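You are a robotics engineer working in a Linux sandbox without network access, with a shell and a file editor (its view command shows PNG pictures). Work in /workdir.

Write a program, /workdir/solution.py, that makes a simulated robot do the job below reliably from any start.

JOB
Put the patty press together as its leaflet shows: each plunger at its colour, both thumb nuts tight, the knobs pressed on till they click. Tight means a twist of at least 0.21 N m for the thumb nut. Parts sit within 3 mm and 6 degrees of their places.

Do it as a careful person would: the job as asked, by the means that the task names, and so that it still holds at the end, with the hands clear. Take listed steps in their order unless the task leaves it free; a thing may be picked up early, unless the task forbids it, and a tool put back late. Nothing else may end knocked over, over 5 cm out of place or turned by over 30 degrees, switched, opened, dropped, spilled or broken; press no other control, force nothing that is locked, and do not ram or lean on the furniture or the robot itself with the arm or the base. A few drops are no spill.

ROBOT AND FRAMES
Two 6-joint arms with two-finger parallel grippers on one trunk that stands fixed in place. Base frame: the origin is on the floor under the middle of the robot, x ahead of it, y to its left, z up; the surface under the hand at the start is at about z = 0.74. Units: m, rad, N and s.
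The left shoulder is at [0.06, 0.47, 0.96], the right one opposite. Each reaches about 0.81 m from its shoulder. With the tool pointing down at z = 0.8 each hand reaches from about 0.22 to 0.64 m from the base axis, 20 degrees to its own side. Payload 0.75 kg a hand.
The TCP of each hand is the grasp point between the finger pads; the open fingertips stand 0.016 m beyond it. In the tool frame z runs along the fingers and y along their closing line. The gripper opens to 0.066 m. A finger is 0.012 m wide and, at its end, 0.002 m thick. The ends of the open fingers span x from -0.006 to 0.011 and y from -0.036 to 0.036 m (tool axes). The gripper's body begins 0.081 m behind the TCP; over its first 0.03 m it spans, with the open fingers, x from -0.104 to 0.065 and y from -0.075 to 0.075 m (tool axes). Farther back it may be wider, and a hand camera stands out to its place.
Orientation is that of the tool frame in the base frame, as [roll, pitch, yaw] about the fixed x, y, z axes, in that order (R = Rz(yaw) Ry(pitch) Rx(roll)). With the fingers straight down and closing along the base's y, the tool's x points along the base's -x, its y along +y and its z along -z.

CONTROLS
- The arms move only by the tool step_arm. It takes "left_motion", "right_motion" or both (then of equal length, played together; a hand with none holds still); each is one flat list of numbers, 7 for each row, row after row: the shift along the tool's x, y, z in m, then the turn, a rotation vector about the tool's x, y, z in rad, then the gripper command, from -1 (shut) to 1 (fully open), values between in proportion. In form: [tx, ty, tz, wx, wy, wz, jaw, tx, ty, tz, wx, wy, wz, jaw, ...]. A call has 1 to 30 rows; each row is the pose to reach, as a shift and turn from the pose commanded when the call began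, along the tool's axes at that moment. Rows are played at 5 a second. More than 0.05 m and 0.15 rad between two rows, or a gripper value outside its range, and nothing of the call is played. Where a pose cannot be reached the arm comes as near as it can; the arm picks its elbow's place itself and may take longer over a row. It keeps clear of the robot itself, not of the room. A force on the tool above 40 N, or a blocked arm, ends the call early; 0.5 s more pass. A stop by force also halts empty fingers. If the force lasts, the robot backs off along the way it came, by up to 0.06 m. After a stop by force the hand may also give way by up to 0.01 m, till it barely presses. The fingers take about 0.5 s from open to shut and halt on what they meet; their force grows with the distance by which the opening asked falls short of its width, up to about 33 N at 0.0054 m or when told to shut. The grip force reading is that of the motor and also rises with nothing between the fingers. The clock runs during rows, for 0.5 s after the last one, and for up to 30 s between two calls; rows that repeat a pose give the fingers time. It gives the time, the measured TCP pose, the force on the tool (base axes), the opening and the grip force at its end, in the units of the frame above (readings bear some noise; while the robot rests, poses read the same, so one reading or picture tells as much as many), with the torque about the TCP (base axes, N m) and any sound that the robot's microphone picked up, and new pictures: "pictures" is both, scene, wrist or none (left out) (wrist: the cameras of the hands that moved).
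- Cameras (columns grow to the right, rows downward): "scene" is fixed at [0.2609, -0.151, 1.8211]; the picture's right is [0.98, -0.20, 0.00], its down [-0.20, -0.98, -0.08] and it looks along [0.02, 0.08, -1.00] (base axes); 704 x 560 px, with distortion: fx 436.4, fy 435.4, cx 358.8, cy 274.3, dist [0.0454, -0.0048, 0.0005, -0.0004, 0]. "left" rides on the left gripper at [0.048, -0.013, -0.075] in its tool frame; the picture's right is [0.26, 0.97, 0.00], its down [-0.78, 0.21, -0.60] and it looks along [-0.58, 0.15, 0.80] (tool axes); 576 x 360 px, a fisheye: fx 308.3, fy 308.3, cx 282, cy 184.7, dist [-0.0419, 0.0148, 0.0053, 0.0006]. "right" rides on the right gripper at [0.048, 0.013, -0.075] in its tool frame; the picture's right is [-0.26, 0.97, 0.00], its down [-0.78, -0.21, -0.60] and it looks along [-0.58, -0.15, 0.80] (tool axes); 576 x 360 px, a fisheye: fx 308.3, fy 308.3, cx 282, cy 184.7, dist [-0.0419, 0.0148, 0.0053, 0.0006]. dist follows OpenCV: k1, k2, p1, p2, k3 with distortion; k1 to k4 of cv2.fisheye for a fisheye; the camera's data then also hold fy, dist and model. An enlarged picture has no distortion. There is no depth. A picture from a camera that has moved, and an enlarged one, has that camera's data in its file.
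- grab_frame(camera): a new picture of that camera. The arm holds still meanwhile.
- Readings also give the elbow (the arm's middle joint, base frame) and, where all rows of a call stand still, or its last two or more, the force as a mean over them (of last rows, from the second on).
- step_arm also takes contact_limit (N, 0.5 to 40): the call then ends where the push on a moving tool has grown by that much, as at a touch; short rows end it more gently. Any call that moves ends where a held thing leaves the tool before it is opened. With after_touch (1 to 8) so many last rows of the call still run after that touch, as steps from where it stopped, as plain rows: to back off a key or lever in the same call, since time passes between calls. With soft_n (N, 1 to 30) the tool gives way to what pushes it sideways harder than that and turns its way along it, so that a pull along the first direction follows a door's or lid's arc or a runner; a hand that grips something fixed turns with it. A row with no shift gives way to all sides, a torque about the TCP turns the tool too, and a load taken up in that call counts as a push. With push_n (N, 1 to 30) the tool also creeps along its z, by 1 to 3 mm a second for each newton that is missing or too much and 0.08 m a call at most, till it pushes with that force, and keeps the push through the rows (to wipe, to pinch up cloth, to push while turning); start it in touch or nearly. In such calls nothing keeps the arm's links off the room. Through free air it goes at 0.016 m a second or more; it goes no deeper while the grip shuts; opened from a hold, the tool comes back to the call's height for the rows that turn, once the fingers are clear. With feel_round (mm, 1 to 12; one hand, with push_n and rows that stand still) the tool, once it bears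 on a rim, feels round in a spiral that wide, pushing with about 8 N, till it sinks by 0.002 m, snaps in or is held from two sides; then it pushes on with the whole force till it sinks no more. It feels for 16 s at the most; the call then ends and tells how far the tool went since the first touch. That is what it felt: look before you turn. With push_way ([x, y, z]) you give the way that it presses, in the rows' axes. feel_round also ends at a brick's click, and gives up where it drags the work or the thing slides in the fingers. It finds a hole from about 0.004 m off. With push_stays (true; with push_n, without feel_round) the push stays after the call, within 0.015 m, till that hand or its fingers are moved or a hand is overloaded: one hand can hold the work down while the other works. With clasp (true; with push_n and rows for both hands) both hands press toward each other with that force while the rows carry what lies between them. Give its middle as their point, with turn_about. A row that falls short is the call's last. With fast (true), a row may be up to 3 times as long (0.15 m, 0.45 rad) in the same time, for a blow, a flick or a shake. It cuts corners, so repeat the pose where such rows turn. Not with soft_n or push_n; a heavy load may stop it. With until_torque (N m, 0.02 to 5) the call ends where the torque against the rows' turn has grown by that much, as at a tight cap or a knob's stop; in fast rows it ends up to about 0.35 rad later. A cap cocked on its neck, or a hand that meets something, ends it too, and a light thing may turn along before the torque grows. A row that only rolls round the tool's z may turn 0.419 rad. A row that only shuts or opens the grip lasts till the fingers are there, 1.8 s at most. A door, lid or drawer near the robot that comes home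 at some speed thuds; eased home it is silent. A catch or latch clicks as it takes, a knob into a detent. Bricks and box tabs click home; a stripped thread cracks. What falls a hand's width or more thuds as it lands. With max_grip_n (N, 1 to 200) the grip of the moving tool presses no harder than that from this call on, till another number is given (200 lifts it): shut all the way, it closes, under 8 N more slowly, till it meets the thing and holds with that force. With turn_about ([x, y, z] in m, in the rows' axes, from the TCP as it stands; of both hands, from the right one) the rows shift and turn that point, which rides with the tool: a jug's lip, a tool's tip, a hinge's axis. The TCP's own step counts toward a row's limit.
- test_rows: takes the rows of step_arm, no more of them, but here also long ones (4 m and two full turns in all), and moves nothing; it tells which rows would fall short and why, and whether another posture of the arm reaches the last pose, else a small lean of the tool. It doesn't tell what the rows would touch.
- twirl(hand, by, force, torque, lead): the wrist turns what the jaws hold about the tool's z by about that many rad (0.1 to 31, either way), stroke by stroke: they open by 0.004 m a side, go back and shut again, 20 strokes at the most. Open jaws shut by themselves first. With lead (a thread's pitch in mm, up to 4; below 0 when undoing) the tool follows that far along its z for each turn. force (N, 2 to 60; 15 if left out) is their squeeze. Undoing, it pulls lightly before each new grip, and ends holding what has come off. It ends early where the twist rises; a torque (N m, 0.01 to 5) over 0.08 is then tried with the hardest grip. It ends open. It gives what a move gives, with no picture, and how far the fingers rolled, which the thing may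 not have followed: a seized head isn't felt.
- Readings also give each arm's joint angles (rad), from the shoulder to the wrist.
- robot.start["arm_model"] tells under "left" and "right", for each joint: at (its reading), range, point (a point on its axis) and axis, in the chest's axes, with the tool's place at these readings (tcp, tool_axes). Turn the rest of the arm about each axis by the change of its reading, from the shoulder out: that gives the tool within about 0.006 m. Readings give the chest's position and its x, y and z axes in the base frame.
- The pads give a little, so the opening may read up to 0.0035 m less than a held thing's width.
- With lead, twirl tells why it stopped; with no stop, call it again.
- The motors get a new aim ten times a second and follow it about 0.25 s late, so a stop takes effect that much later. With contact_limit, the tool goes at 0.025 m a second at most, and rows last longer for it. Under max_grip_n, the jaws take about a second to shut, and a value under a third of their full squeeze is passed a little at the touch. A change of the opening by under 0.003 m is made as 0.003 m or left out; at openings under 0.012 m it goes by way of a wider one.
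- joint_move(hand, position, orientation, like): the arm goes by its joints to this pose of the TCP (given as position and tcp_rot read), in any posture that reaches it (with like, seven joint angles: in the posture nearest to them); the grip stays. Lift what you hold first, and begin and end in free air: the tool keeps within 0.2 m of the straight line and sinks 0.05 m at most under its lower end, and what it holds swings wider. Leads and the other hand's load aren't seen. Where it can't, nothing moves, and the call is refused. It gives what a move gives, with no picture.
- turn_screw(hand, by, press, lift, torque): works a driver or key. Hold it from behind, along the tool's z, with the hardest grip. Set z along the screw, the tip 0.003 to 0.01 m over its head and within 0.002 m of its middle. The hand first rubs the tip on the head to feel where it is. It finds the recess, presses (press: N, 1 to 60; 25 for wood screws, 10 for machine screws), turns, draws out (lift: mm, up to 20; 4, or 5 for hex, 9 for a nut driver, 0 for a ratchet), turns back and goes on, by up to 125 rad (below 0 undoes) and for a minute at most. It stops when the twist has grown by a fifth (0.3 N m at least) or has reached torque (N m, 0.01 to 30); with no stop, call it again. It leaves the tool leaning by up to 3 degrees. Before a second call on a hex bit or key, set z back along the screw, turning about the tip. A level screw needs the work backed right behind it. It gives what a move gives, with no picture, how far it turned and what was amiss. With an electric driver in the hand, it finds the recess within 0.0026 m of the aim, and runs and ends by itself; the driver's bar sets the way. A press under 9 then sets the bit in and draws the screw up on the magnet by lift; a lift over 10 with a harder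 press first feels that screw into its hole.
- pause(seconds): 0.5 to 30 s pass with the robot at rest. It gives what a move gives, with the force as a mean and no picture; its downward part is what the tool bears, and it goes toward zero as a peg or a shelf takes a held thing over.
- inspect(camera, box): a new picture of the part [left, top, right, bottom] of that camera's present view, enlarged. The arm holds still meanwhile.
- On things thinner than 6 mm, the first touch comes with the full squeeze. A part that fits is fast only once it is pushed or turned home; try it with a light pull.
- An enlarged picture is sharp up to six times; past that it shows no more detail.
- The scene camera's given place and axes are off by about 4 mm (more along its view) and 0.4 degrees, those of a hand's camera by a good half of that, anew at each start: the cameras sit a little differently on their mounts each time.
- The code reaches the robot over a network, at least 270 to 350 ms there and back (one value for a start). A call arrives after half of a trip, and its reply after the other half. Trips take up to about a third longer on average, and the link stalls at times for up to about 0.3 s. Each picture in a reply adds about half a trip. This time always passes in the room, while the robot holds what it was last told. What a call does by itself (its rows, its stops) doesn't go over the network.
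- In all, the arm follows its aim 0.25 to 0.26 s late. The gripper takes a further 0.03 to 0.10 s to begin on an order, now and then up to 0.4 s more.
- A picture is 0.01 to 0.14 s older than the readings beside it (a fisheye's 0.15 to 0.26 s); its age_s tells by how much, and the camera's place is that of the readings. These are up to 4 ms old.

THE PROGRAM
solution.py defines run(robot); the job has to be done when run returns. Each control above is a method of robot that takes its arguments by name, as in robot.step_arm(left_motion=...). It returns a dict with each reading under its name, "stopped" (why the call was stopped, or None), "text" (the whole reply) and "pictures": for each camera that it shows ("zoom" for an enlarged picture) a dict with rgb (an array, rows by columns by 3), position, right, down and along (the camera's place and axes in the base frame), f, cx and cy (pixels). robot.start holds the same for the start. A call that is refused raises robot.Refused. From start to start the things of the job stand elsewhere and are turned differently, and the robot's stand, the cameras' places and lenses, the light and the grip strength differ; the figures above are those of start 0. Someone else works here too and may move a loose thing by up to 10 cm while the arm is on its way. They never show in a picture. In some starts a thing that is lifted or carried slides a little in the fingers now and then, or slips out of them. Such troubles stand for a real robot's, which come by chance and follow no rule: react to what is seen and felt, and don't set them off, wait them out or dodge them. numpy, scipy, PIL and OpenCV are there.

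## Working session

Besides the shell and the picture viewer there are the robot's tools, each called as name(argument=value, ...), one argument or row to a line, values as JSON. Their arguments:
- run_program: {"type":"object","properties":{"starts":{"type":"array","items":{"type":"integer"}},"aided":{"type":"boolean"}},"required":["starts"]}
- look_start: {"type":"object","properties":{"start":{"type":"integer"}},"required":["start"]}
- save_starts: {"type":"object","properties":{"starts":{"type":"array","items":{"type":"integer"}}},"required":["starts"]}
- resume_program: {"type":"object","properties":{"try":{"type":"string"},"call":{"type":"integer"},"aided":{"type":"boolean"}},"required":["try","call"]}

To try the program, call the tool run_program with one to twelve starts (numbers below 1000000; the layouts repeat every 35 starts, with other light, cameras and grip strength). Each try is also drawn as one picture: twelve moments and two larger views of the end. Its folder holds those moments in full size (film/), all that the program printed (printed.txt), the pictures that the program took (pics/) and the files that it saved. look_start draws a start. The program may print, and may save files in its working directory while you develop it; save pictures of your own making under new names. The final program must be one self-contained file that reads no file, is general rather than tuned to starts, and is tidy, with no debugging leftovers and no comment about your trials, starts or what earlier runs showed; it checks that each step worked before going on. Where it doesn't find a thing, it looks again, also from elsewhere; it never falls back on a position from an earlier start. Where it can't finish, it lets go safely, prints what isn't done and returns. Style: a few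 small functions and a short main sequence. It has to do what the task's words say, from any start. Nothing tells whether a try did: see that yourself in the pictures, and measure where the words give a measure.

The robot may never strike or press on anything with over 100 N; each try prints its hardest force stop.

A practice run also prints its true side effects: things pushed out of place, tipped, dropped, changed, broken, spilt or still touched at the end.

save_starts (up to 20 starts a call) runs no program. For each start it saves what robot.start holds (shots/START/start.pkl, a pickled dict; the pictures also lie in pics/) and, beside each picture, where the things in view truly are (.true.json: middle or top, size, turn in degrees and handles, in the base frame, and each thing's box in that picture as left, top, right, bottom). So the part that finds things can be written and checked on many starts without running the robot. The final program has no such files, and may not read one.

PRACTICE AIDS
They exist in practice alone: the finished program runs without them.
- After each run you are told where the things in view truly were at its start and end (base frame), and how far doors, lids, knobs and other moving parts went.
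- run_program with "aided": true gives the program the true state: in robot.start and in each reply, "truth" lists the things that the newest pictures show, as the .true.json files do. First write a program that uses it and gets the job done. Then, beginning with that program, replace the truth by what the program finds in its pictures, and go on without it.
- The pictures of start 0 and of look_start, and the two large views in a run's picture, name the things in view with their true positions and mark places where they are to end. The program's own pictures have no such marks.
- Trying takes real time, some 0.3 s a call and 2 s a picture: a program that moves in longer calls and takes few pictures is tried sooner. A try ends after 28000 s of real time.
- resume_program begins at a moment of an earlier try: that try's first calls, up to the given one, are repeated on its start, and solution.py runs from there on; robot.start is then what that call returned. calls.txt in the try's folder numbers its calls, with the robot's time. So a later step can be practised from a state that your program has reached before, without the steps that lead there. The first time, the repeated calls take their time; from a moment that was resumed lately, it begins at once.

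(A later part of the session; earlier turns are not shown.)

```bash
cd /workdir; cat src/d_survey* src/e_arm*
```

```text
# ---------------------------------------------------------------- finding the parts from above

AREA, CELL = ((0.2, -0.55), (0.86, 0.68)), 1.5 * MM
LEVELS = np.arange(14, 300, 15) * MM
COUNTS, ALL_PARTS = {'disc': 3, 'ring': 3, 'spacer': 2, 'nut': 2}, 17
# the share of its border that a part has to show for no other way of resting to be tried
SURE = 0.8
# kind, tone, and the heights and the radius (mm) of its widest round
ROUND_PARTS = [('disc', 'teal', (10,), 23.5), ('ring', 'grey', (42,), 28), ('spacer', 'dark', (3, 53), 11),
               *[('plunger', tone, (8,), 23.5) for tone in COLOURS],
               *[('knob', tone, (20,), 18) for tone in COLOURS], ('nut', 'brass', (15,), 15)]


class Plan:
    """Views from one place, flattened onto level planes over the working area."""

    xy = np.stack(np.meshgrid(*[np.arange(low, high, CELL) for low, high in zip(*AREA)], indexing='ij'), -1)

    def __init__(self, views):
        self.views, self.eye, self.levels = views, views[0].eye, {}
        self.wood = grown(grown(self.likeness('wood', 0) > 0.5, -3), 3)
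        self.table = grown(self.patch([self.xy[grown(self.wood, -12)]]), 12)

    def likeness(self, tone, height):
        if height not in self.levels:
            points = np.dstack([self.xy, np.full(self.xy.shape[:2], TABLE + height * MM)])
            rgb = self.levels[height] = np.zeros(points.shape, np.float32)
            for view in self.views:
                pixels = view.project(points)
                np.copyto(rgb, view.sample(pixels), where=view.covers(pixels, 1)[..., None])
        return likeness(self.levels[height], tone).astype(np.float32)

    def along_sight(self, points, level):
        """Where the lines of sight through some points meet a level."""
        return self.eye + (points - self.eye) * (level - self.eye[2]) / (points[..., 2:] - self.eye[2])

    def patch(self, hulls):
        """The cells within the convex outlines of some sets of points."""
        mask = np.zeros(self.xy.shape[:2], np.uint8)
        for points in filter(len, hulls):
            cells = np.round((points[:, :2] - self.xy[0, 0]) / CELL).astype(np.int32)
            cv2.fillConvexPoly(mask, cv2.convexHull(cells[:, ::-1].copy()), 1)
        return mask > 0

    def hidden_by(self, things):
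        return grown(self.patch(self.along_sight(carry(thing.frame, solid.corners), TABLE)
                                for thing in things for solid in thing.solids), 3)

    def peaks(self, score, count, apart):
        score = score.copy()
        for _ in range(count):
            at = np.unravel_index(np.argmax(score), score.shape)
            if score[at] > 0.15:
                yield self.xy[at], score[at]
            score[norm(self.xy - self.xy[at], axis=2) < apart] = 0


def grown(mask, by):
    """The mask grown by so many mm, or shrunk."""
    if by < 0:
        return ~grown(~mask, -by)
    return distance_transform_edt(~mask, CELL / MM) <= by if mask.any() else mask


def band_mean(image, inner, outer):
    """The mean over a round band (mm) about each cell of a plan."""
    span = np.arange(-int(outer * MM / CELL) - 1, int(outer * MM / CELL) + 2) * CELL / MM
    distance = np.hypot(span[:, None], span)
    kernel = ((distance >= inner) & (distance <= outer)).astype(np.float32)
    return cv2.filter2D(image, -1, kernel / kernel.sum())


def round_score(plan, kind, tone, height, radius):
    like = plan.likeness(tone, height)
    if kind == 'ring':
        score = (band_mean(like, 25.3, 27.7) - band_mean(like, 30, 34)) * band_mean(plan.likeness('hole', height), 0, 18)
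    elif kind == 'nut':
        score = (band_mean(like, 6, 14) - band_mean(like, 18, 22)) * band_mean(plan.likeness('hole', height), 0, 2.5)
    else:
        score = np.minimum(band_mean(like, 0, radius / 2), band_mean(like, 0.75 * radius, radius - 1))
        score -= band_mean(like, radius + 1.5, radius + 5.5)
    return score * ramp(band_mean(plan.likeness('wood', 0), radius + 5, radius + 25), 0.15, 0.45)


def settle(views, part, things, reaches=(5, 3, 2)):
    """Moves a part's frame onto its borders in the views."""
    fit = Fit(views, [part], things + [part] * (part not in things), part.place.copy(), part.freedom, reaches)
    part.frame = fit.motion @ part.frame
    return fit


def long_blobs(plan, mask, length, width):
    """The frames of the mask's patches that are about this long and wide (mm)."""
    for contour in cv2.findContours(mask.astype(np.uint8), cv2.RETR_EXTERNAL, cv2.CHAIN_APPROX_NONE)[0]:
        corners = plan.xy[0, 0] + CELL * cv2.boxPoints(cv2.minAreaRect(contour))[:, ::-1]
        short, long = sorted([corners[1] - corners[0], corners[2] - corners[1]], key=norm)
        if abs(norm(long) / MM - length) < 0.12 * length and abs(norm(short) / MM - width) < 0.3 * width + 3:
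            yield pose([*corners.mean(0), TABLE], turn(UP * np.arctan(-long[0] / (long[1] + 1e-9))))


def find_base(plan):
    """The base, from its row of three coloured labels."""
    tones = [plan.likeness(tone, PLATE) for tone in COLOURS]
    row = cv2.morphologyEx(cv2.morphologyEx(1.0 * (sum(tones) > 0.5), cv2.MORPH_OPEN, np.ones((3, 3))),
                           cv2.MORPH_CLOSE, np.ones((15, 15)))
    found = []
    for frame in long_blobs(plan, row, 182, 13):
        for half_turn in (0, np.pi):
            middle = frame @ pose(axes=turn(UP * half_turn)) @ pose([39 * MM, 0, 0])
            spots = (carry(middle, [(-39 * MM, y * MM, 0) for y in PEGS])[:, :2] - plan.xy[0, 0]) / CELL
            labels = [COLOURS[np.argmax([like[tuple(spot.round().astype(int))] for like in tones])] for spot in spots]
            if len(set(labels)) == 3:
                found.append(Part('base', 'grey', middle, labels))
    return max(found, key=lambda base: settle(plan.views, base, []).quality, default=None)


def lacking(things, kind, tone):
    return COUNTS.get(kind, 1) - sum((thing.kind, thing.tone) == (kind, tone) for thing in things)


def find_bar(plan, known):
    bars = [Part('bar', 'blue', frame) for frame in long_blobs(plan, plan.likeness('blue', 6) > 0.5, 270, 34)]
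    return [bar for bar in bars if settle(plan.views, bar, known).quality > 0.35][:1]


def find_standing(plan, known, foreign, kind, tone, heights, radius, least=SURE):
    """The parts of one sort that stand on the table, upright or upside down, apart from the known things."""
    count, found = lacking(known, kind, tone), []
    scores = np.min([round_score(plan, kind, tone, height, radius) for height in heights], 0)
    for xy, score in plan.peaks(scores, COUNTS.get(kind, 1) + 4, 1.5 * radius * MM):
        part = Part(kind, tone, pose([*xy, TABLE]))
        if not foreign.covers(part) and not any(overlap(part, other) for other in known):
            found.append((settle(plan.views, part, known).quality, score, part))
    found.sort(key=lambda entry: -entry[0] * entry[1])
    if DEBUG: print(kind, tone, [(round(float(s), 2), round(float(t), 2)) for s, t, _ in found])  # dev
    return [right_way_up(plan, part, known) for quality, _, part in found[:count] if quality > least]


def right_way_up(plan, part, known):
    """The part as it stands, or upside down if that explains the views better."""
    if part.kind not in UNDERSIDES:
        return part
    return max(part, part.resting(180, 0, part.place), key=lambda guess: settle(plan.views, guess, known).merit)


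def find_fallen(plan, known, foreign, kind, tone, *sizes):
    """The parts of one sort that may lie, lean or rest on the base, as the best ways to explain the patches of their tone."""
    def worth(guess):
        fit = settle(plan.views, guess, known, (2,) if guess in standing else (12, 8, 5, 3, 2))
        if DEBUG and fit.quality > .45: print('   ', kind, round(fit.merit), round(fit.quality, 2), round(tilt_of(guess.frame) / DEG), guess.middle.round(3))  # dev
        return (fit.quality - 0.4 - 0.15 * guess.lying - 0.05 * guess.askew) * fit.seen.sum()
    standing, guesses, found = find_standing(plan, known, foreign, kind, tone, *sizes, least=0.4), [], []
    explained = known if tone == 'grey' else [Part('labels', None, known[0].frame), *known[1:]]
    patches = (plan.likeness(tone, 0) > 0.5) & plan.table & ~foreign.cells & ~plan.hidden_by(explained)
    patches = grown(grown(grown(grown(patches, 3), -6), 14), -11)
    for contour in cv2.findContours(patches.astype(np.uint8), cv2.RETR_EXTERNAL, cv2.CHAIN_APPROX_NONE)[0]:
        middle, radius = cv2.minEnclosingCircle(contour)
        if 10 * MM < radius * CELL < 65 * MM:
            guesses += rests_at(plan, Part(kind, tone, pose()), np.r_[plan.xy[0, 0] + CELL * np.array(middle[::-1]), TABLE], known[0])
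    for score, guess in sorted(((worth(guess), guess) for guess in standing + guesses), key=lambda pair: -pair[0]):
        if score > 0 and not foreign.covers(guess) and not any(overlap(guess, other) for other in found):
            found.append(guess)
    return sorted(found, key=lambda guess: not any(overlap(guess, part) for part in standing))[:lacking(known, kind, tone)]


def rests_at(plan, part, spot, base):
    """All the ways in which a part may rest, on the table or on the base, so that it is seen against a spot."""
    for tilt, floor in product((0, *RESTS[part.kind], *PROPPED.get(part.kind, ())), (TABLE, TABLE + PLATE * MM)):
        for yaw in np.arange(0, 360, 15 if tilt % 180 else 360) * DEG:
            middle = part.resting(tilt, yaw, floor * UP).middle
            guess = part.resting(tilt, yaw, np.r_[plan.along_sight(spot, middle[2])[:2], floor])
            if overlap(guess, base, 0) == (floor > TABLE):
                yield guess


def find_parts(plan, known, foreign):
    """The parts that are not yet among the known things, of which the base is the first."""
    things = known + (find_bar(plan, known) if lacking(known, 'bar', 'blue') else [])
    for find, sort in product((find_standing, find_fallen), ROUND_PARTS):
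        things += find(plan, things, foreign, *sort) if lacking(things, *sort[:2]) else []
    return things[len(known):]


def overlap(part, other, margin=5 * MM):
    """Whether a part's middle lies within another thing's outline, seen from above."""
    return cv2.pointPolygonTest(cv2.convexHull(other.corners[:, :2].astype(np.float32)), tuple(part.middle[:2]), True) > -margin


def foreign_cells(plan, things):
    """The cells of the table that show neither wood nor any of the things."""
    return binary_fill_holes(plan.table & ~plan.wood & ~plan.hidden_by(things))


class Foreign:
    """Marks on the table and other people's things, which are taken to be the taller the wider they are."""

    def __init__(self, cells):
        self.cells, self.bulky = cells, grown(grown(cells, -12), 12)
        inward, xy = distance_transform_edt(self.bulky, CELL)[::4, ::4], Plan.xy[::4, ::4]
        top = np.clip(3 * inward, 75 * MM, 0.3)
        layers = [(inward > 0) & (level <= top) & ((level > top - 15 * MM) | (inward < 7 * MM)) for level in LEVELS]
        self.cloud = np.concatenate([np.c_[xy[layer], np.full(layer.sum(), TABLE + level)] for level, layer in zip(LEVELS, layers)])

    def covers(self, part):
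        return self.bulky[norm(Plan.xy - part.middle[:2], axis=2) < 5 * MM].any()
# ---------------------------------------------------------------- the arms

SHOULDERS = {'left': np.array([0.06, 0.47, 0.96]), 'right': np.array([0.06, -0.47, 0.96])}
UPPER, CRANK, FORE, HAND = np.hypot(0.05955, 0.3), np.arctan2(0.05955, 0.3), 0.3, 0.1997
AXES = np.eye(3)[[2, 1, 1, 2, 1, 2]]
LINKS = np.array([(0, 0, 0), (0.05955, 0, 0.3), (0, 0, FORE), (0, 0, 0), (0, 0, HAND), (0, 0, 0)])
LOWEST, HIGHEST = np.array([(-2.9, 2.9), (-1.7, 1.24), (CRANK + 0.42, 2.6), (-2.0, 2.0), (0.2, 2.12), (-2.92, 2.92)]).T
STIFFNESS = np.array([70.0, 265.0, 230.0, 30.0, 75.0, 20.0])
WIDEST, PINCH, TIP = 0.066, np.array([2, 0, 10]) * MM, np.array([2.3, 0, 16.9]) * MM


def chain(shoulder, joints):
    """The frame after each link; the last one is the tool's."""
    frames = [pose(shoulder)]
    for angle, axis, link in zip(joints, AXES, LINKS):
        axes = turn(axis * angle)
        frames.append(frames[-1] @ pose(axes @ link, axes))
    return frames[1:]


def jacobian(shoulder, joints):
    frames = np.array(chain(shoulder, joints))
    axes = np.einsum('nij,nj->ni', frames[:, :3, :3], AXES)
    return np.c_[np.cross(axes, frames[-1, :3, 3] - np.r_[[shoulder], frames[:-1, :3, 3]]), axes].T


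def solve(shoulder, tool):
    """The joint angles for a pose of the tool, with the elbow up; out of reach, the elbow comes out straight."""
    x, y, z = wrist = tool[:3, 3] - HAND * tool[:3, 2] - shoulder
    bend = np.arccos(np.clip((wrist @ wrist - UPPER ** 2 - FORE ** 2) / (2 * UPPER * FORE), -1, 1))
    heading = np.arctan2(y, x)
    upper = np.arctan2(np.hypot(x, y), z) - np.arctan2(FORE * np.sin(bend), UPPER + FORE * np.cos(bend))
    rest = turn((0, -upper - bend, 0)) @ turn((0, 0, -heading)) @ tool[:3, :3]
    return np.array([heading, upper - CRANK, bend + CRANK, np.arctan2(rest[1, 2], rest[0, 2]),
                     np.arccos(np.clip(rest[2, 2], -1, 1)), np.arctan2(rest[2, 1], -rest[2, 0])])


def sag_and_play(joints):
    """How far each joint hangs past its command, and how far friction holds it off that."""
    fore = FORE * np.sin(joints[1] + joints[2])
    out = UPPER * np.sin(joints[1] + CRANK) + fore
    return (np.array([0, 0.043 * out, 0.031 * fore + 0.013 * np.sin(joints[1] + joints[2] + joints[4]), 0, 0, 0]),
            np.array([0.0044, 0.0015 + 0.0217 * out, 0.005, 0.0014, 0.001, 0.0046]))


class Arm:
    """What is known of one arm. Its error holds six joint offsets and a shift, which turn readings into the map's poses."""

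    def __init__(self, side, reply):
        self.side, self.shoulder = side, SHOULDERS[side]
        self.error, self.doubt = np.zeros(9), np.diag(np.square([0.02, 0.02, 0.02, 0.05, 0.05, 0.05] + [0.008] * 3))
        self.opening, self.load, self.held, self.grip, self.jolted = WIDEST, 0.0, None, None, True
        self.lens_shifts, self.wood, self.seen_at = [], 140 * WOOD, None
        self.aim, self.shunned, self.grip_seen = None, [], False
        self.read(reply)
        self.command = self.reading

    def read(self, reply):
        axes = Rotation.from_euler('xyz', reply[f'{self.side}_tcp_rot']).as_matrix()
        self.reading, self.width = pose(reply[f'{self.side}_position'], axes), reply[f'{self.side}_width']
        self.joints, self.torque = solve(self.shoulder, self.reading), np.array(reply[f'{self.side}_wrist_torque'])

    @property
    def tool(self):
        return self.tool_at(self.joints)

    @property
    def slack(self):
        """How far the held part could slide down and still be held."""
        return max(0, self.held.at(self.tool @ self.grip).corners[:, 2].max() - carry(self.tool, TIP)[2])

    def tool_at(self, joints):
        return shifted(chain(self.shoulder, joints + self.error[:6])[-1], self.error[6:])

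    def joints_for(self, tool):
        return solve(self.shoulder, shifted(tool, -self.error[6:])) - self.error[:6]

    def reaches(self, tool, spare=0.0):
        joints = self.joints_for(tool)
        return np.all((joints > LOWEST + spare) & (joints < HIGHEST - spare))

    def drawn_in(self, tool):
        """The pose, drawn level toward the shoulder as far as needed to reach it."""
        inward = (self.shoulder - tool[:3, 3]) * (1, 1, 0)
        for _ in range(60):
            if self.joints_for(tool)[2] > LOWEST[2]:
                break
            tool = shifted(tool, 0.004 * inward)
        return tool

    def give(self, joints, force):
        """How far the joints give under a force at the tool."""
        return jacobian(self.shoulder, joints)[:3].T @ force / STIFFNESS

    def commands(self, path, pushes):
        """The poses to command so that the joints follow a path while the tool pushes with these forces.

        Each joint is led by its friction the way it goes; the last pose lets the lead go.
        """
        way, before, result = np.zeros(6), self.joints, []
        for index, (joints, push) in enumerate(zip(path, pushes)):
            way = np.clip(way + (joints - before) / 0.0015, -1, 1) * (index < len(path) - 1)
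            sag, play = sag_and_play(joints)
            aim = joints - sag + play * way + self.give(joints, push + self.load * UP)
            result.append(chain(self.shoulder, np.clip(aim, LOWEST - 0.1, HIGHEST - 0.02))[-1])
            before = joints
        return result

    def weigh(self, aim):
        """Learns what the hand bears from how far it hangs under its aim."""
        drop = (self.tool_at(aim) - self.tool)[2, 3]
        self.load += 0.7 * np.clip(drop / (jacobian(self.shoulder, aim)[2] @ self.give(aim, UP)), -3, 3)
        self.load = np.clip(self.load, -3, 6)

    def fingers(self, tool, width):
        return [Part('finger', 'black', tool @ np.diag([1, side, 1, 1]) @ pose([0, width / 2, 0])) for side in (1, -1)]

    def body(self, tool, width):
        return self.fingers(tool, width) + [Part('hand', 'black', tool)]


def eased(length, step):
    """Shares of a way, one for each row, that start and end gently and never step farther than this."""
    count = int(np.ceil(length / step))
    speeds = np.r_[0.3, 0.7, np.ones(count - 2), 0.7, 0.3] if count > 2 else np.ones(count + 1)
    return np.cumsum(speeds) / speeds.sum()


def joint_path(arm, stops):
    """Rows of joint angles through some stops."""
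    path = []
    for start, end in zip(stops, stops[1:]):
        sweep = [jacobian(arm.shoulder, joints) @ (end - start) for joints in (start, (start + end) / 2, end)]
        length = max(max(norm(six[:3]) / 0.033, norm(six[3:]) / 0.115) for six in sweep)
        path += [start + share * (end - start) for share in eased(length, 1.0)] if length > 0.02 else [end]
    return path


def line_paths(arms, ends, step, spin=0.08):
    """Rows of joint angles for each arm, that take the points between the fingertips along straight lines together."""
    sixes = [gap(arm.tool @ pose(PINCH), end @ pose(PINCH)) for arm, end in zip(arms, ends)]
    shares = eased(max(max(norm(six[:3]) / step, norm(six[3:]) / spin) for six in sixes), 1.0)
    return [[arm.joints_for(arm.drawn_in(twist(share * six, carry(arm.tool, PINCH)) @ arm.tool)) for share in shares]
            for arm, six in zip(arms, sixes)]


def short_steps(rows):
    """The rows of poses (one for each arm) that follow the first, with more between those that lie too far apart."""
    for starts, ends in zip(rows, rows[1:]):
        sixes = [gap(start, end) for start, end in zip(starts, ends)]
        count = 1 + int(max(max(norm(six[:3]) / 0.047, norm(six[3:]) / 0.14) for six in sixes))
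        for share in np.arange(1, count + 1) / count:
            yield [twist(share * six, start[:3, 3]) @ start for start, six in zip(starts, sixes)]


class Body:
    """The robot's calls, in terms of the arms."""

    def __init__(self, robot):
        self.robot, self.heard = robot, ''
        self.arms = [Arm(side, robot.start) for side in SHOULDERS]

    def call(self, name, **arguments):
        try:
            reply = getattr(self.robot, name)(**arguments)
        except self.robot.Refused as refusal:
            raise Missed(str(refusal)) from refusal
        self.heard += str(reply.get('heard') or '')
        for arm in self.arms:
            arm.read(reply)
        if extra := [l for l in reply['text'].splitlines() if not l.startswith(('left', 'right', 'chest', 'time'))]: log('TEXT', extra)  # dev
        return reply

    def joint_move(self, arm, reading):
        self.call('joint_move', hand=arm.side, position=reading[:3, 3].tolist(),
                  orientation=Rotation.from_matrix(reading[:3, :3]).as_euler('xyz').tolist())
        arm.command, arm.jolted = reading, False

    def play(self, arms, paths, pushes=None, look=False, **options):
        """Plays rows of joint angles, one path for each arm, and comes to rest at their ends."""
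        paths = [list(path) + [path[-1]] * 3 for path in paths]
        pushes = np.zeros((len(paths[0]), 3)) if pushes is None else list(pushes) + [pushes[-1]] * 3
        plans = list(short_steps(np.stack([[arm.command, *arm.commands(path, pushes)] for arm, path in zip(arms, paths)], 1)))
        calls = np.array_split(plans, -(-len(plans) // 26))
        for rows in calls:
            motions = {f'{arm.side}_motion': [float(x) for command in rows[:, index] for x in self.row(arm, command)]
                       for index, arm in enumerate(arms)}
            reply = self.call('step_arm', pictures='wrist' if look and rows is calls[-1] else 'none', **motions, **options)
            stopped = reply['stopped'] or 'a hand fell short of its aim' * ('out of reach' in reply['text'])
            for arm, command in zip(arms, rows[-1]):
                arm.command = arm.commands([arm.joints], [0 * UP])[0] if stopped else command
                arm.jolted |= bool(stopped)
            if stopped:
                raise (Twisted if 'torque' in stopped else Missed)(stopped)
        return reply

    @staticmethod
    def row(arm, command):
        step = inv(arm.command) @ command
        return [*step[:3, 3], *turn_of(step[:3, :3]), max(-1.0, 2 * arm.opening / WIDEST - 1)]

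    def glide(self, arms, paths, look=False):
        """Plays paths through free air, and checks that the hands get to their ends."""
        reply = self.play(arms, paths, look=look)
        for arm, path in zip(arms, paths):
            if (off := norm(gap(arm.tool, arm.tool_at(path[-1]))[:3])) > 6 * MM: log('OFF', off * 1e3, arm.jolted)  # dev
            if norm(gap(arm.tool, arm.tool_at(path[-1]))[:3]) > 14 * MM and not arm.jolted:
                raise Missed(f'the {arm.side} hand met something')
            arm.weigh(path[-1])
        return reply

    def move(self, arms, ends, step=0.012, look=False):
        return self.glide(arms, line_paths(arms, ends, step), look)

    def align(self, arms, ends, within=0.6 * MM):
        """Moves till the readings put each tool right over its end."""
        for _ in range(5):
            self.move(arms, ends, 0.008)
            misses = np.array([gap(arm.tool, end) for arm, end in zip(arms, ends)])
            if norm(misses[:, :2], axis=1).max() < within and abs(misses[:, 2]).max() < 3 * within:
                break
        log('align', _, misses * 1e3, [arm.load for arm in arms])  # dev

    def set_jaws(self, arms, opening):
        for arm in arms:
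            arm.opening = opening
        return self.call('step_arm', pictures='none',
                         **{f'{arm.side}_motion': self.row(arm, arm.command) * 3 for arm in arms})
```

```bash
cd /workdir; cat src/f_plan* src/g_sight*
```

```text
# ---------------------------------------------------------------- planning grasps and routes

# kind: its width across the grip, the grip's height over its foot and the opening to come and go with (mm)
GRIPS = {'disc': (47, 10.5, 62), 'ring': (56, 29, 66), 'plunger': (12, 50, 30), 'spacer': (23, 41, 37),
         'bar': (32, 10, 41), 'nut': (30, 11, 42), 'knob': (36, 19, 50)}
GRIPS = {kind: namedtuple('Grip', 'width height opening')(*np.array(sizes) * MM) for kind, sizes in GRIPS.items()}
LEANS, HEADINGS = np.arange(-176, 181, 4) * DEG, np.arange(36) * 10 * DEG
HOVER = 22 * MM
# points along the front edge of the robot's own stand
STAND = np.array(list(product((0.13, 0.155, 0.18), np.arange(-0.8, 0.8, 0.01), (0.8, 0.83))))
Hold = namedtuple('Hold', 'cost arm tool end', defaults=(np.inf, None, None, None))


def way_out(part, frame, tool):
    """How far the tool has to back off along its axis from a part at this frame to be clear over it or beside it."""
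    along, height = -tool[:3, 2] @ frame[:3, 2], carry(inv(frame) @ tool, PINCH)[2]
    beyond, along = part.height - height if along > 0 else height, np.clip(abs(along), 0.1, 0.999)
    return min((beyond + 9 * MM) / along, (GRIPS[part.kind].width / 2 + 14 * MM) / np.sqrt(1 - along ** 2))


def cloud_of(things):
    return np.concatenate([carry(thing.frame, solid.skin) for thing in things for solid in thing.solids])


def clearance(pieces, cloud):
    """How near some moving pieces come to the cloud's points beside them, or the hand to the table, which the fingertips may skim."""
    nearest = 0.04
    for piece in pieces:
        corners = piece.corners
        low, high = corners.min(0), corners.max(0)
        near = cloud[cloud[:, 2] > low[2] - (piece.kind != 'finger') * 0.04]
        for way in (0, 1):
            near = near[(near[:, way] > low[way] - 0.04) & (near[:, way] < high[way] + 0.04)]
        near = carry(inv(piece.frame), near)
        nearest = min(nearest, *(solid.distance(near) for solid in piece.solids))
        nearest = min(nearest, {'hand': low[2] - TABLE, 'finger': 8 * (low[2] - TABLE)}.get(piece.kind, nearest))
    return nearest


def grasp_pose(point, heading, lean):
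    """The tool pinching a point with its closing line square to the z axis; a positive lean has the camera behind the fingers."""
    axes = turn(UP * heading) @ turn((0, -lean, 0)) @ np.diag([-1.0, 1.0, -1.0])
    return pose(point - axes @ PINCH, axes)


class Stances:
    """The ways for an arm to hold a part with its foot at a frame, and up to rise over it, worked out lean by lean.

    Leans count from the part's own axis. Poses like the shunned ones, in which something went wrong, cost more.
    """

    def __init__(self, arm, part, frame, cloud, rise=15 * MM):
        self.arm, self.part, self.frame, self.rise, self.cloud, self.known = arm, part, frame, rise, cloud, {}
        self.point = UP * (part.height - GRIPS['disc'].height if part.frame[2, 2] < -0.8 else GRIPS[part.kind].height)
        lying = part.at(frame).lying
        ahead = (UP if lying else frame[:3, 3] - arm.shoulder) @ frame[:3, :3]
        steepness = 0.75 if frame is part.frame else 0.99
        self.headings = np.arctan2(ahead[1], ahead[0]) - HEADINGS[abs(np.cos(HEADINGS)) >= lying * steepness]
        if part.kind == 'bar':
            side = np.sign(frame[1, 1] * arm.shoulder[1])
            self.point, self.headings = self.point + (0, side * POSTS[0] * MM, 0), [-side * np.pi / 2]

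    def price(self, lean):
        """What a lean costs: it should be slight, and leave the part's foot in the camera's view."""
        slant, foot = abs(abs(lean) - tilt_of(self.frame)), abs(self.point[2] * np.sin(lean) - 3 * MM)
        return (slant / (35 * DEG)) ** 2 + 0.15 * (lean < 0) + 1.5 * ramp(foot, 0.022, 0.04) if slant < 66 * DEG else np.inf

    def cost(self, tool):
        """How awkward it is to come and go with open fingers, and to grip and lift the part in this pose."""
        arm, (width, _, opening), room = self.arm, GRIPS[self.part.kind], np.inf
        raised, out = shifted(tool, self.rise * UP), backed(tool, way_out(self.part, self.frame, tool) + 4 * MM)
        if not all(arm.reaches(stop, 0.02) for stop in (tool, raised, out)):
            return np.inf
        for stop, apart in ((tool, opening), (tool, width), (raised, width), (arm.drawn_in(backed(out, HOVER)), opening)):
            room = min(room, clearance(arm.body(stop, apart), self.cloud) / MM)
            if room < 0:
                return np.inf
        joints = np.array([arm.joints_for(stop) for stop in (raised, out)])
        tight = np.maximum(0, 0.25 - np.minimum(joints - LOWEST, HIGHEST - joints).min(0)) @ (0, 0, 7, 2, 2, 3)
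        shunned = sum(norm(gap(tool, other) * np.repeat((50, 4), 3)) < 1 for other in arm.shunned)
        return 3 * max(0, 1 - room / 16) ** 2 + 4 * max(0, 3.5 - room) + tight + shunned + 4 * tool[2, 1] ** 2

    def costs(self, tools):
        return [self.cost(tool) for tool in tools]

    def at(self, lean):
        if lean not in self.known:
            tools = [self.frame @ grasp_pose(self.point, heading, lean) for heading in self.headings]
            self.known[lean] = [(cost, self.arm.joints_for(tool)[5], tool)
                                for cost, tool in zip(self.costs(tools), tools) if cost < np.inf]
        return self.known[lean]


def screwed(tool, frame, angle):
    """The pose turned clockwise about the upright through a frame."""
    return twist(np.r_[0, 0, 0, -angle * UP], frame[:3, 3]) @ tool


def best_stroke(costs):
    """The cost and the angle of the handiest turn from the first of some poses that follow each other clockwise."""
    return min(zip(np.maximum.accumulate(costs)[5:14] + 5 / HEADINGS[5:14], HEADINGS[5:14]))


class Strokes(Stances):
    """Stances from which the part can also be turned clockwise, the farther the better."""

    def costs(self, tools):
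        costs = super().costs(tools)
        return [best_stroke(np.roll(costs, -index))[0] for index in range(len(tools))]


def best_hold(start, end):
    """The best way for one arm to take a part from one stance to another."""
    best = Hold()
    for price, lean in sorted((start.price(lean) + end.price(lean), lean) for lean in LEANS):
        if price < best.cost and start.at(lean):
            for (cost, roll, tool), (end_cost, end_roll, end_tool) in product(start.at(lean), end.at(lean)):
                total = price + cost + end_cost + abs(roll - end_roll) * (0.1 + abs(np.sin(lean)))
                if total < best.cost:
                    best = Hold(total, start.arm, tool, end_tool)
    return best


def route(arm, end, cloud):
    """Rows of joint angles to a pose: up, across and down, no higher than needed to keep clear."""
    def room(joints):
        tool = arm.tool_at(joints)
        load = [arm.held.at(shifted(tool @ arm.grip, -drop * UP)) for drop in drops]
        lowest = [piece.corners[:, 2].min() - TABLE for piece in load] + [tool[2, 3] - 0.017 - TABLE]
        pieces = arm.body(tool, max(arm.width, arm.opening))
        return min(*lowest, clearance(pieces + load, cloud), clearance(pieces[:2], cloud + 0.02 * UP))
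    options, drops = [], {0, max(0, arm.slack - HOVER)} if arm.held else ()
    for height in np.arange(min(arm.tool[2, 3], end[2, 3]), TABLE + 0.36, 0.02):
        stops = [arm.joints_for(arm.drawn_in(shifted(tool, max(0, height - tool[2, 3]) * UP))) for tool in (arm.tool, end)]
        least = min(room(joints) for joints in np.linspace(*stops, 4 + int(norm(stops[1] - stops[0]) / 0.04)))
        options.append((least, stops))
        if least > 0.02:
            break
    least, stops = max(options, key=lambda option: option[0])
    log('route', least * 1e3, len(options))  # dev
    return joint_path(arm, [arm.joints, *stops, arm.joints_for(end)])
# ---------------------------------------------------------------- what a hand's camera tells

DRIFT = np.diag(np.square([0.002, 0.002, 0.002, 0.005, 0.005, 0.005] + [0.002] * 3))
SLIDE = np.array([2.5 * MM, 0.7 * MM, 2.5 * MM, 0.7 * DEG, 3 * DEG, 0.7 * DEG])
REACHES = ((3, 2, 2), (6, 4, 3, 2), (13, 8, 5, 3, 2))
TURNED = grid(0, 0, 0, *[(8 * DEG, 1.33 * DEG)] * 3)


class Sight:
    """A hand camera's picture, tied to the arm's belief of where its tool is."""

    def __init__(self, arm, picture):
        self.arm, self.picture = arm, View(picture, arm.wood)
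        self.mount, arm.wood = inv(arm.reading) @ self.picture.frame, self.picture.wood

    @property
    def view(self):
        shift = np.median([np.zeros(3), *self.arm.lens_shifts, *self.arm.lens_shifts], axis=0)
        self.picture.frame = self.arm.tool @ shifted(self.mount, shift)
        return self.picture

    def hiders(self):
        arm = self.arm
        if arm.held:
            arm.held.frame = arm.tool @ arm.grip
        return arm.fingers(arm.tool, arm.width)

    def find_mount(self):
        """Learns from the fingertips how far the camera sits off its nominal place."""
        tool, fingers = self.arm.tool, self.hiders()
        tips = [Part('tip', 'black', finger.frame) for finger in fingers]
        fit = Fit([self.view], tips, [], tool[:3, 3], [2 * MM] * 3 + [0] * 3, (12, 8, 5, 3, 2))
        if fit.support.min() > 0.5:
            self.arm.lens_shifts.append((inv(fit.motion @ tool) @ self.view.frame - self.mount)[:3, 3])
        log('mount', fit.support, (inv(fit.motion @ tool) @ self.view.frame - self.mount)[:3, 3] * 1e3)  # dev

    def find_grip(self):
        """Measures how the held part sits in the fingers, through which it may have slid down; tells if it was seen."""
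        def trial(drop, reaches):
            guess = part.at(shifted(part.frame, -drop * UP))
            fit = Fit([self.view], [guess], fingers + [guess], carry(arm.tool, PINCH), spread, reaches)
            score = fit.support @ fit.seen / (fit.seen.sum() + 30) - 0.01 * fit.amounts @ fit.amounts - 0.04 * (drop > 0)
            return score, fit, fit.motion @ guess.frame
        arm, part = self.arm, self.arm.held
        spread = np.kron(np.eye(2), arm.tool[:3, :3]) * SLIDE
        before = arm.grip
        for drops in (np.arange(0, arm.slack + 4 * MM, 4 * MM), [0]):
            fingers = self.hiders()
            _, fit, frame = max((trial(*way) for way in product(drops, REACHES)), key=lambda entry: entry[0])
            arm.grip = inv(arm.tool) @ frame
        log('grip', str(part), fit.quality, fit.seen, gap(arm.tool @ before, arm.tool @ arm.grip) * ([1e3] * 3 + [1 / DEG] * 3))  # dev
        if fit.quality < 0.4:
            arm.grip = before
        return fit.quality >= 0.4

    def correct(self, motion):
        """Shares a motion of the map in the picture out among the arm's errors; gives their gain."""
        arm, seen = self.arm, inv(motion) @ self.arm.tool
        for _ in range(2):
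            slopes = self.slopes()
            gain = arm.doubt @ slopes.T @ inv(slopes @ arm.doubt @ slopes.T)
            arm.error = arm.error + gain @ gap(arm.tool, seen)
        return gain

    def slopes(self):
        return np.c_[jacobian(self.arm.shoulder, self.arm.joints + self.arm.error[:6]), np.eye(6)[:, :3]]

    def locate(self, things, wide=False):
        """Corrects the arm's error so that the map lies on the picture; gives how well each thing was seen."""
        arm, marks = self.arm, [thing for thing in things if thing is not self.arm.held]
        before, tool = arm.error, arm.tool
        moved = 1.0 if arm.seen_at is None else min(1.0, 0.05 + norm(arm.joints - arm.seen_at))
        arm.doubt = arm.doubt + moved * DRIFT
        if wide:
            self.correct(best_guess(self.view, marks, self.hiders() + things, self.view.eye, TURNED))
        for reaches in ((14, 8, 5), (4, 2, 2)):
            prior = self.slopes() @ arm.doubt @ self.slopes().T
            fit = Fit([self.view], marks, self.hiders() + things, arm.tool[:3, 3], np.linalg.cholesky(prior), reaches)
            gain = self.correct(fit.motion)
        log('locate', arm.side, fit.quality, fit.seen.sum(), gap(tool, arm.tool) * ([1e3] * 3 + [1 / DEG] * 3), np.sqrt(np.diag(fit.doubt)) * ([1e3] * 3 + [1 / DEG] * 3))  # dev
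        if fit.quality < 0.35:
            arm.error = before
            return None
        kept = np.eye(9) - gain @ self.slopes()
        arm.doubt, arm.seen_at = kept @ arm.doubt @ kept.T + gain @ fit.doubt @ gain.T, arm.joints
        return {mark: support for mark, support, seen in zip(marks, fit.support, fit.seen) if seen > 25}

    def refit(self, part, things):
        """Moves a part's place on the map to where the picture shows it; tells how well it was seen."""
        before = part.frame
        quality = settle([self.view], part, self.hiders() + things, (10, 6, 3, 2)).quality
        log('refit', str(part), quality, gap(before, part.frame) * ([1e3] * 3 + [1 / DEG] * 3))  # dev
        if quality < 0.4:
            part.frame = before
        return quality
```

```bash
cd /workdir; cat src/h_bench*
```

```text
# ---------------------------------------------------------------- the bench: the map and both arms

# where a hand looks round from: its reach, its swing from the way to the base, its lean and its spin
OUTLOOKS = [(0.4, 0, 0.17, 0), (0.5, 0, 0.35, 0.6), (0.52, 0, 0.1, -0.6), (0.5, 0.4, 0.1, 0), (0.3, 0.6, 0, 0), (0.3, -0.2, 0, 0)]
# where to try beside a seat: along the camera's line of sight, in which it judges worst, and across it
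PECKS = MM * np.array([(0, 0), (0, 0), (-1.5, 0), (1.5, 0), (0, 1.4), (0, -1.4), (-3, 0), (3, 0),
                       (-1.6, 2), (1.6, -2), (-1.6, -2), (1.6, 2)])
OVER_ALL = TABLE + 0.155


def centred(frame, guide):
    """The frame, shifted level till it stands over the middle of another part's top."""
    return shifted(frame, (carry(guide.frame, guide.height * UP) - frame[:3, 3]) * (1, 1, 0))


def steps_down(rim):
    """The heights by which a part goes home from a rim, in short steps at first."""
    return [aim for aim in np.r_[rim - 3 * MM, np.arange(rim - 7 * MM, 0, -12 * MM)] if aim > 1.5 * MM] + [-1.5 * MM]


def holds(arm, part):
    return arm.opening == 0 and abs(arm.width - GRIPS[part.kind].width + 1.5 * MM) < 4 * MM


class Bench(Body):
    def __init__(self, robot):
        super().__init__(robot)
        self.base, self.parts, self.bare = None, [], []
        self.foreign = Foreign(np.zeros(Plan.xy.shape[:2], bool))

    @property
    def things(self):
        return [self.base] + self.parts

    @property
    def loose(self):
        return [part for part in self.parts if not part.fitted]

    def cloud(self, *without):
        return np.r_[cloud_of([thing for thing in self.things if thing not in without]), self.foreign.cloud, STAND]

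    def rest_pose(self, arm):
        place = np.array([0.28, np.sign(arm.shoulder[1]) * 0.6, 1.04])
        return grasp_pose(place, np.arctan2(*(place - arm.shoulder)[1::-1]), 0)

    def travel(self, arm, end, look=False):
        """Takes a hand over everything to a pose."""
        return self.glide([arm], [route(arm, end, self.cloud(arm.held))], look)

    def resting(self, arm):
        return self.base is None or norm(gap(arm.tool, self.rest_pose(arm))[:3]) < 0.05

    def park(self, but=()):
        """Takes the hands out of the way; a joint move there puts a stopped arm's command right again."""
        for arm in self.arms:
            if arm not in but and not self.resting(arm):
                self.travel(arm, self.rest_pose(arm))
            if arm not in but and arm.jolted:
                self.joint_move(arm, self.rest_pose(arm))

    def overview(self):
        """Enlarged pictures of the whole working area from above."""
        self.park()
        whole = View(self.robot.grab_frame(camera='scene')['pictures']['scene'])
        xs, ys = (np.linspace(low, high, count) for low, high, count in zip(*AREA, (3, 5)))
        views = []
        for x, y in product(zip(xs - 0.01, xs[1:] + 0.01), zip(ys - 0.01, ys[1:] + 0.01)):
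            pixels = np.clip(whole.project(np.array(list(product(x, y, (TABLE, TABLE + 0.05))))), 0, whole.size)
            box = np.r_[pixels.min(0), pixels.max(0)].astype(int)
            if (box[2:] - box[:2]).min() > 30:
                views.append(View(self.robot.inspect(camera='scene', box=box.tolist())['pictures']['zoom'], whole.wood))
        return Plan(views)

    def survey(self):
        """Maps the base, the loose parts, the bare table and other people's things; the hands seek what is lacking."""
        plan = self.overview()
        self.base = self.base or find_base(plan)
        if self.base is None:
            raise Missed('the base is not in sight')
        self.parts = [part for part in self.parts if part.fitted or settle(plan.views, part, self.things).quality > 0.5]
        log('survey kept', len(self.parts))  # dev
        self.parts += find_parts(plan, self.things, self.foreign)
        self.bare = plan.xy[::12, ::12][band_mean(plan.likeness('wood', 0), 0, 45)[::12, ::12] > 0.85]
        log('survey', len(self.parts), self.base.place, [(str(p), tilt_of(p.frame) / DEG, p.place * 1e3) for p in self.loose if tilt_of(p.frame) > .1 or p.place[2] > TABLE + .005])  # dev
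        note('map', self.things)  # dev
        for arm, outlook in product(self.arms, OUTLOOKS):
            if len(self.parts) < ALL_PARTS and (sight := self.look_round(arm, *outlook)).found:
                self.parts += find_parts(Plan([sight.view]), self.things + sight.hiders(), self.foreign)
                log('search', len(self.parts))  # dev
        if len(self.parts) == ALL_PARTS or not self.foreign.cells.any():
            self.foreign = Foreign(foreign_cells(plan, self.things))

    def look(self, arm, reply):
        """Takes in a hand's picture: how it holds its part, and where it truly is."""
        sight = Sight(arm, reply['pictures'][arm.side])
        if arm.held is None:
            sight.find_mount()
        elif not holds(arm, arm.held):
            raise Missed(f'the {arm.held} is not in the hand')
        else:
            arm.grip_seen = sight.find_grip()
        sight.found = sight.locate(self.things, arm.seen_at is None) or sight.locate(self.things, True)
        note('sight', sight, self.things)  # dev
        return sight

    def look_round(self, arm, reach, swing, lean, spin):
        heading = np.arctan2(*(self.base.place - arm.shoulder)[1::-1]) + swing * np.sign(arm.shoulder[1])
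        place = np.r_[arm.shoulder[:2] + reach * turn(UP * heading)[:2, 0], TABLE + 0.19]
        self.park(but=[arm])
        return self.look(arm, self.travel(arm, grasp_pose(place, heading + spin, lean), look=True))

    def find_feet(self):
        """Lets each arm learn its errors from a few looks at the base."""
        for arm in self.arms:
            for outlook in OUTLOOKS[:3] if arm.seen_at is None else ():
                self.look_round(arm, *outlook)

    def approach(self, part, team):
        """Finds a part again with each hand's camera and brings the open fingers round it."""
        def tools(clear=None):
            ends = [part.frame @ inv(grip) for grip in grips]
            return ends if clear is None else [arm.drawn_in(backed(end, way_out(part, part.frame, end) + clear))
                                               for arm, end in zip(arms, ends)]

        def find(arm, reply):
            belief = arm.error, arm.doubt
            if self.look(arm, reply).refit(part, self.things) < 0.4:
                arm.error, arm.doubt = belief
                raise Missed(f'the {part} is not where it was')
        arms, grips = [hold.arm for hold in team], [inv(hold.tool) @ part.frame for hold in team]
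        self.park(but=arms)
        for index, arm in enumerate(arms):
            arm.opening, arm.aim = GRIPS[part.kind].opening, tools()[index]
            find(arm, self.travel(arm, tools(4 * MM + HOVER)[index], look=True))
        reply = self.move(arms, tools(4 * MM), look=True)
        for arm in arms:
            find(arm, reply)
        self.align(arms, tools(3 * MM), 1.2 * MM)
        self.play(arms, line_paths(arms, tools(), 4 * MM))
        log('descent', [gap(arm.tool, end)[:3] * 1e3 for arm, end in zip(arms, tools())])  # dev
        if any(norm(gap(arm.tool, end)[:3]) > 8 * MM for arm, end in zip(arms, tools())):
            raise Missed(f'the fingers met something beside the {part}')
        self.align(arms, tools(), 1.2 * MM)

    def pinch(self, arms, part):
        self.set_jaws(arms, 0.0)
        log('closed', [arm.width * 1e3 for arm in arms])  # dev
        if not all(holds(arm, part) for arm in arms):
            raise Missed(f'the fingers missed the {part}')

    def grasp(self, arms, part):
        self.pinch(arms, part)
        part.origin = part.frame
        for arm in arms:
            arm.held, arm.grip = part, inv(arm.tool) @ part.frame

    def over(self, arms, goal, height):
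        """The poses of the tools that hold the part this high over its goal."""
        return [arm.drawn_in(shifted(goal @ inv(arm.grip), height * UP)) for arm in arms]

    def height_over(self, arms, goal):
        return max((arm.tool @ arm.grip - goal)[2, 3] for arm in arms)

    def bring(self, arms, goal, height):
        """Takes the held part to a height over its goal, minding that it may slide down on the way; gives the last reply."""
        self.move(arms, [shifted(arm.tool, 20 * MM * UP) for arm in arms])
        if len(arms) == 1:
            extra = max(0, arms[0].slack - HOVER)
            reply = self.travel(arms[0], self.over(arms, goal, height + extra)[0], look=True)
            if not extra:
                return reply
            self.look(arms[0], reply)
        else:
            self.move(arms, [shifted(arm.tool, (OVER_ALL - (arm.tool @ arm.grip)[2, 3]) * UP) for arm in arms])
            self.move(arms, self.over(arms, goal, OVER_ALL - goal[2, 3]))
        return self.move(arms, self.over(arms, goal, height), look=True)

    def lower(self, arms, goal, aims):
        """Lowers the held part through some heights over its goal till it stays behind; gives the height that is left."""
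        for aim in aims:
            self.play(arms, line_paths(arms, self.over(arms, goal, aim), 3 * MM))
            left = self.height_over(arms, goal)
            log('lower', aim * 1e3, [gap(goal, arm.tool @ arm.grip)[:3] * 1e3 for arm in arms])  # dev
            if left - aim > 4 * MM:
                break
        return left

    def wiggle(self, arms, goal):
        """Leads the held part round in small circles while pressing it lightly down; gives the height that is left."""
        height, angles = self.height_over(arms, goal), np.arange(23) * 36 * DEG
        radii = np.interp(angles, np.array([0, 2, 10, 13, 20, 22]) * 36 * DEG, np.array([0, 1.2, 1.5, 2.5, 2.5, 0]) * MM)
        rows = [self.over(arms, shifted(goal, radius * turn(UP * angle)[:, 0]), height) for radius, angle in zip(radii, angles)]
        self.play(arms, [[arm.joints_for(row[index]) for row in rows] for index, arm in enumerate(arms)], [-4 * UP] * len(rows))
        log('wiggle', height * 1e3, [gap(goal, arm.tool @ arm.grip)[:3] * 1e3 for arm in arms])  # dev
        return self.height_over(arms, goal)

    def insert(self, arms, goal, entry, guided, guide=None):
        """Lowers the held part onto its goal, trying beside it where it stays higher than guided; gives its frame."""
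        left, reply = entry, self.bring(arms, goal, entry + HOVER)
        for along, across in PECKS:
            sights = [self.look(arm, reply) for arm in arms]
            if not any(arm.grip_seen for arm in arms):
                raise Missed(f'the {arms[0].held} has shifted in the fingers')
            if guide:
                sights[0].refit(guide, self.things)
                goal = centred(goal, guide)
            reply = self.move(arms, self.over(arms, goal, left + 7 * MM), look=True)
            for arm, end in zip(arms, self.over(arms, goal, 0)):
                self.look(arm, reply)
                arm.aim = end
            closing = arms[0].tool[:3, 1]
            aim = shifted(goal, along * np.cross(UP, closing) + across * closing)
            self.align(arms, self.over(arms, aim, left + 4 * MM))
            note('aligned', self)  # dev
            left = self.lower(arms, aim, steps_down(left))
            if left >= guided:
                left = self.lower(arms, aim, steps_down(self.wiggle(arms, aim)))
            if left < guided:
                return shifted(aim, left * UP)
            reply = self.move(arms, [shifted(arm.tool, 12 * MM * UP) for arm in arms], look=True)
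        raise Missed(f'the {arms[0].held} does not go on')

    def set_down(self, arms, goal):
        """Takes the held part to a place on the table, and feels for the table from as high as the part may hang."""
        reply = self.bring(arms, goal, HOVER)
        for arm in arms:
            self.look(arm, reply)
        height = max(6 * MM + arm.slack * (not arm.grip_seen) for arm in arms)
        self.align(arms, self.over(arms, goal, height), 1.2 * MM)
        self.lower(arms, goal, np.arange(height - 4 * MM, -9 * MM, -3 * MM))
        return goal

    def let_go(self, arms, part):
        """Opens the fingers and backs them off the part; gives the last reply."""
        self.set_jaws(arms, GRIPS[part.kind].opening)
        for arm in arms:
            arm.held, arm.load = None, 0.0
        return self.move(arms, [backed(arm.tool, way_out(part, part.frame, arm.tool) + 14 * MM) for arm in arms], look=True)

    def clear_hands(self):
        """Puts back what the hands still hold and lifts them off the work; they shun their last aims from now on."""
        arms = [arm for arm in self.arms if arm.held and holds(arm, arm.held)]
        if arms:
            with suppress(Missed):
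                arms[0].held.frame = self.set_down(arms, arms[0].held.origin)
        for arm in self.arms:
            if not self.resting(arm):
                arm.shunned += [arm.aim] * (arm.aim is not None)
                arm.held, arm.load, arm.aim = None, 0.0, None
                self.set_jaws([arm], min(WIDEST, max(arm.width + 10 * MM, arm.opening)))
                self.move([arm], [backed(arm.tool, 40 * MM)])
```

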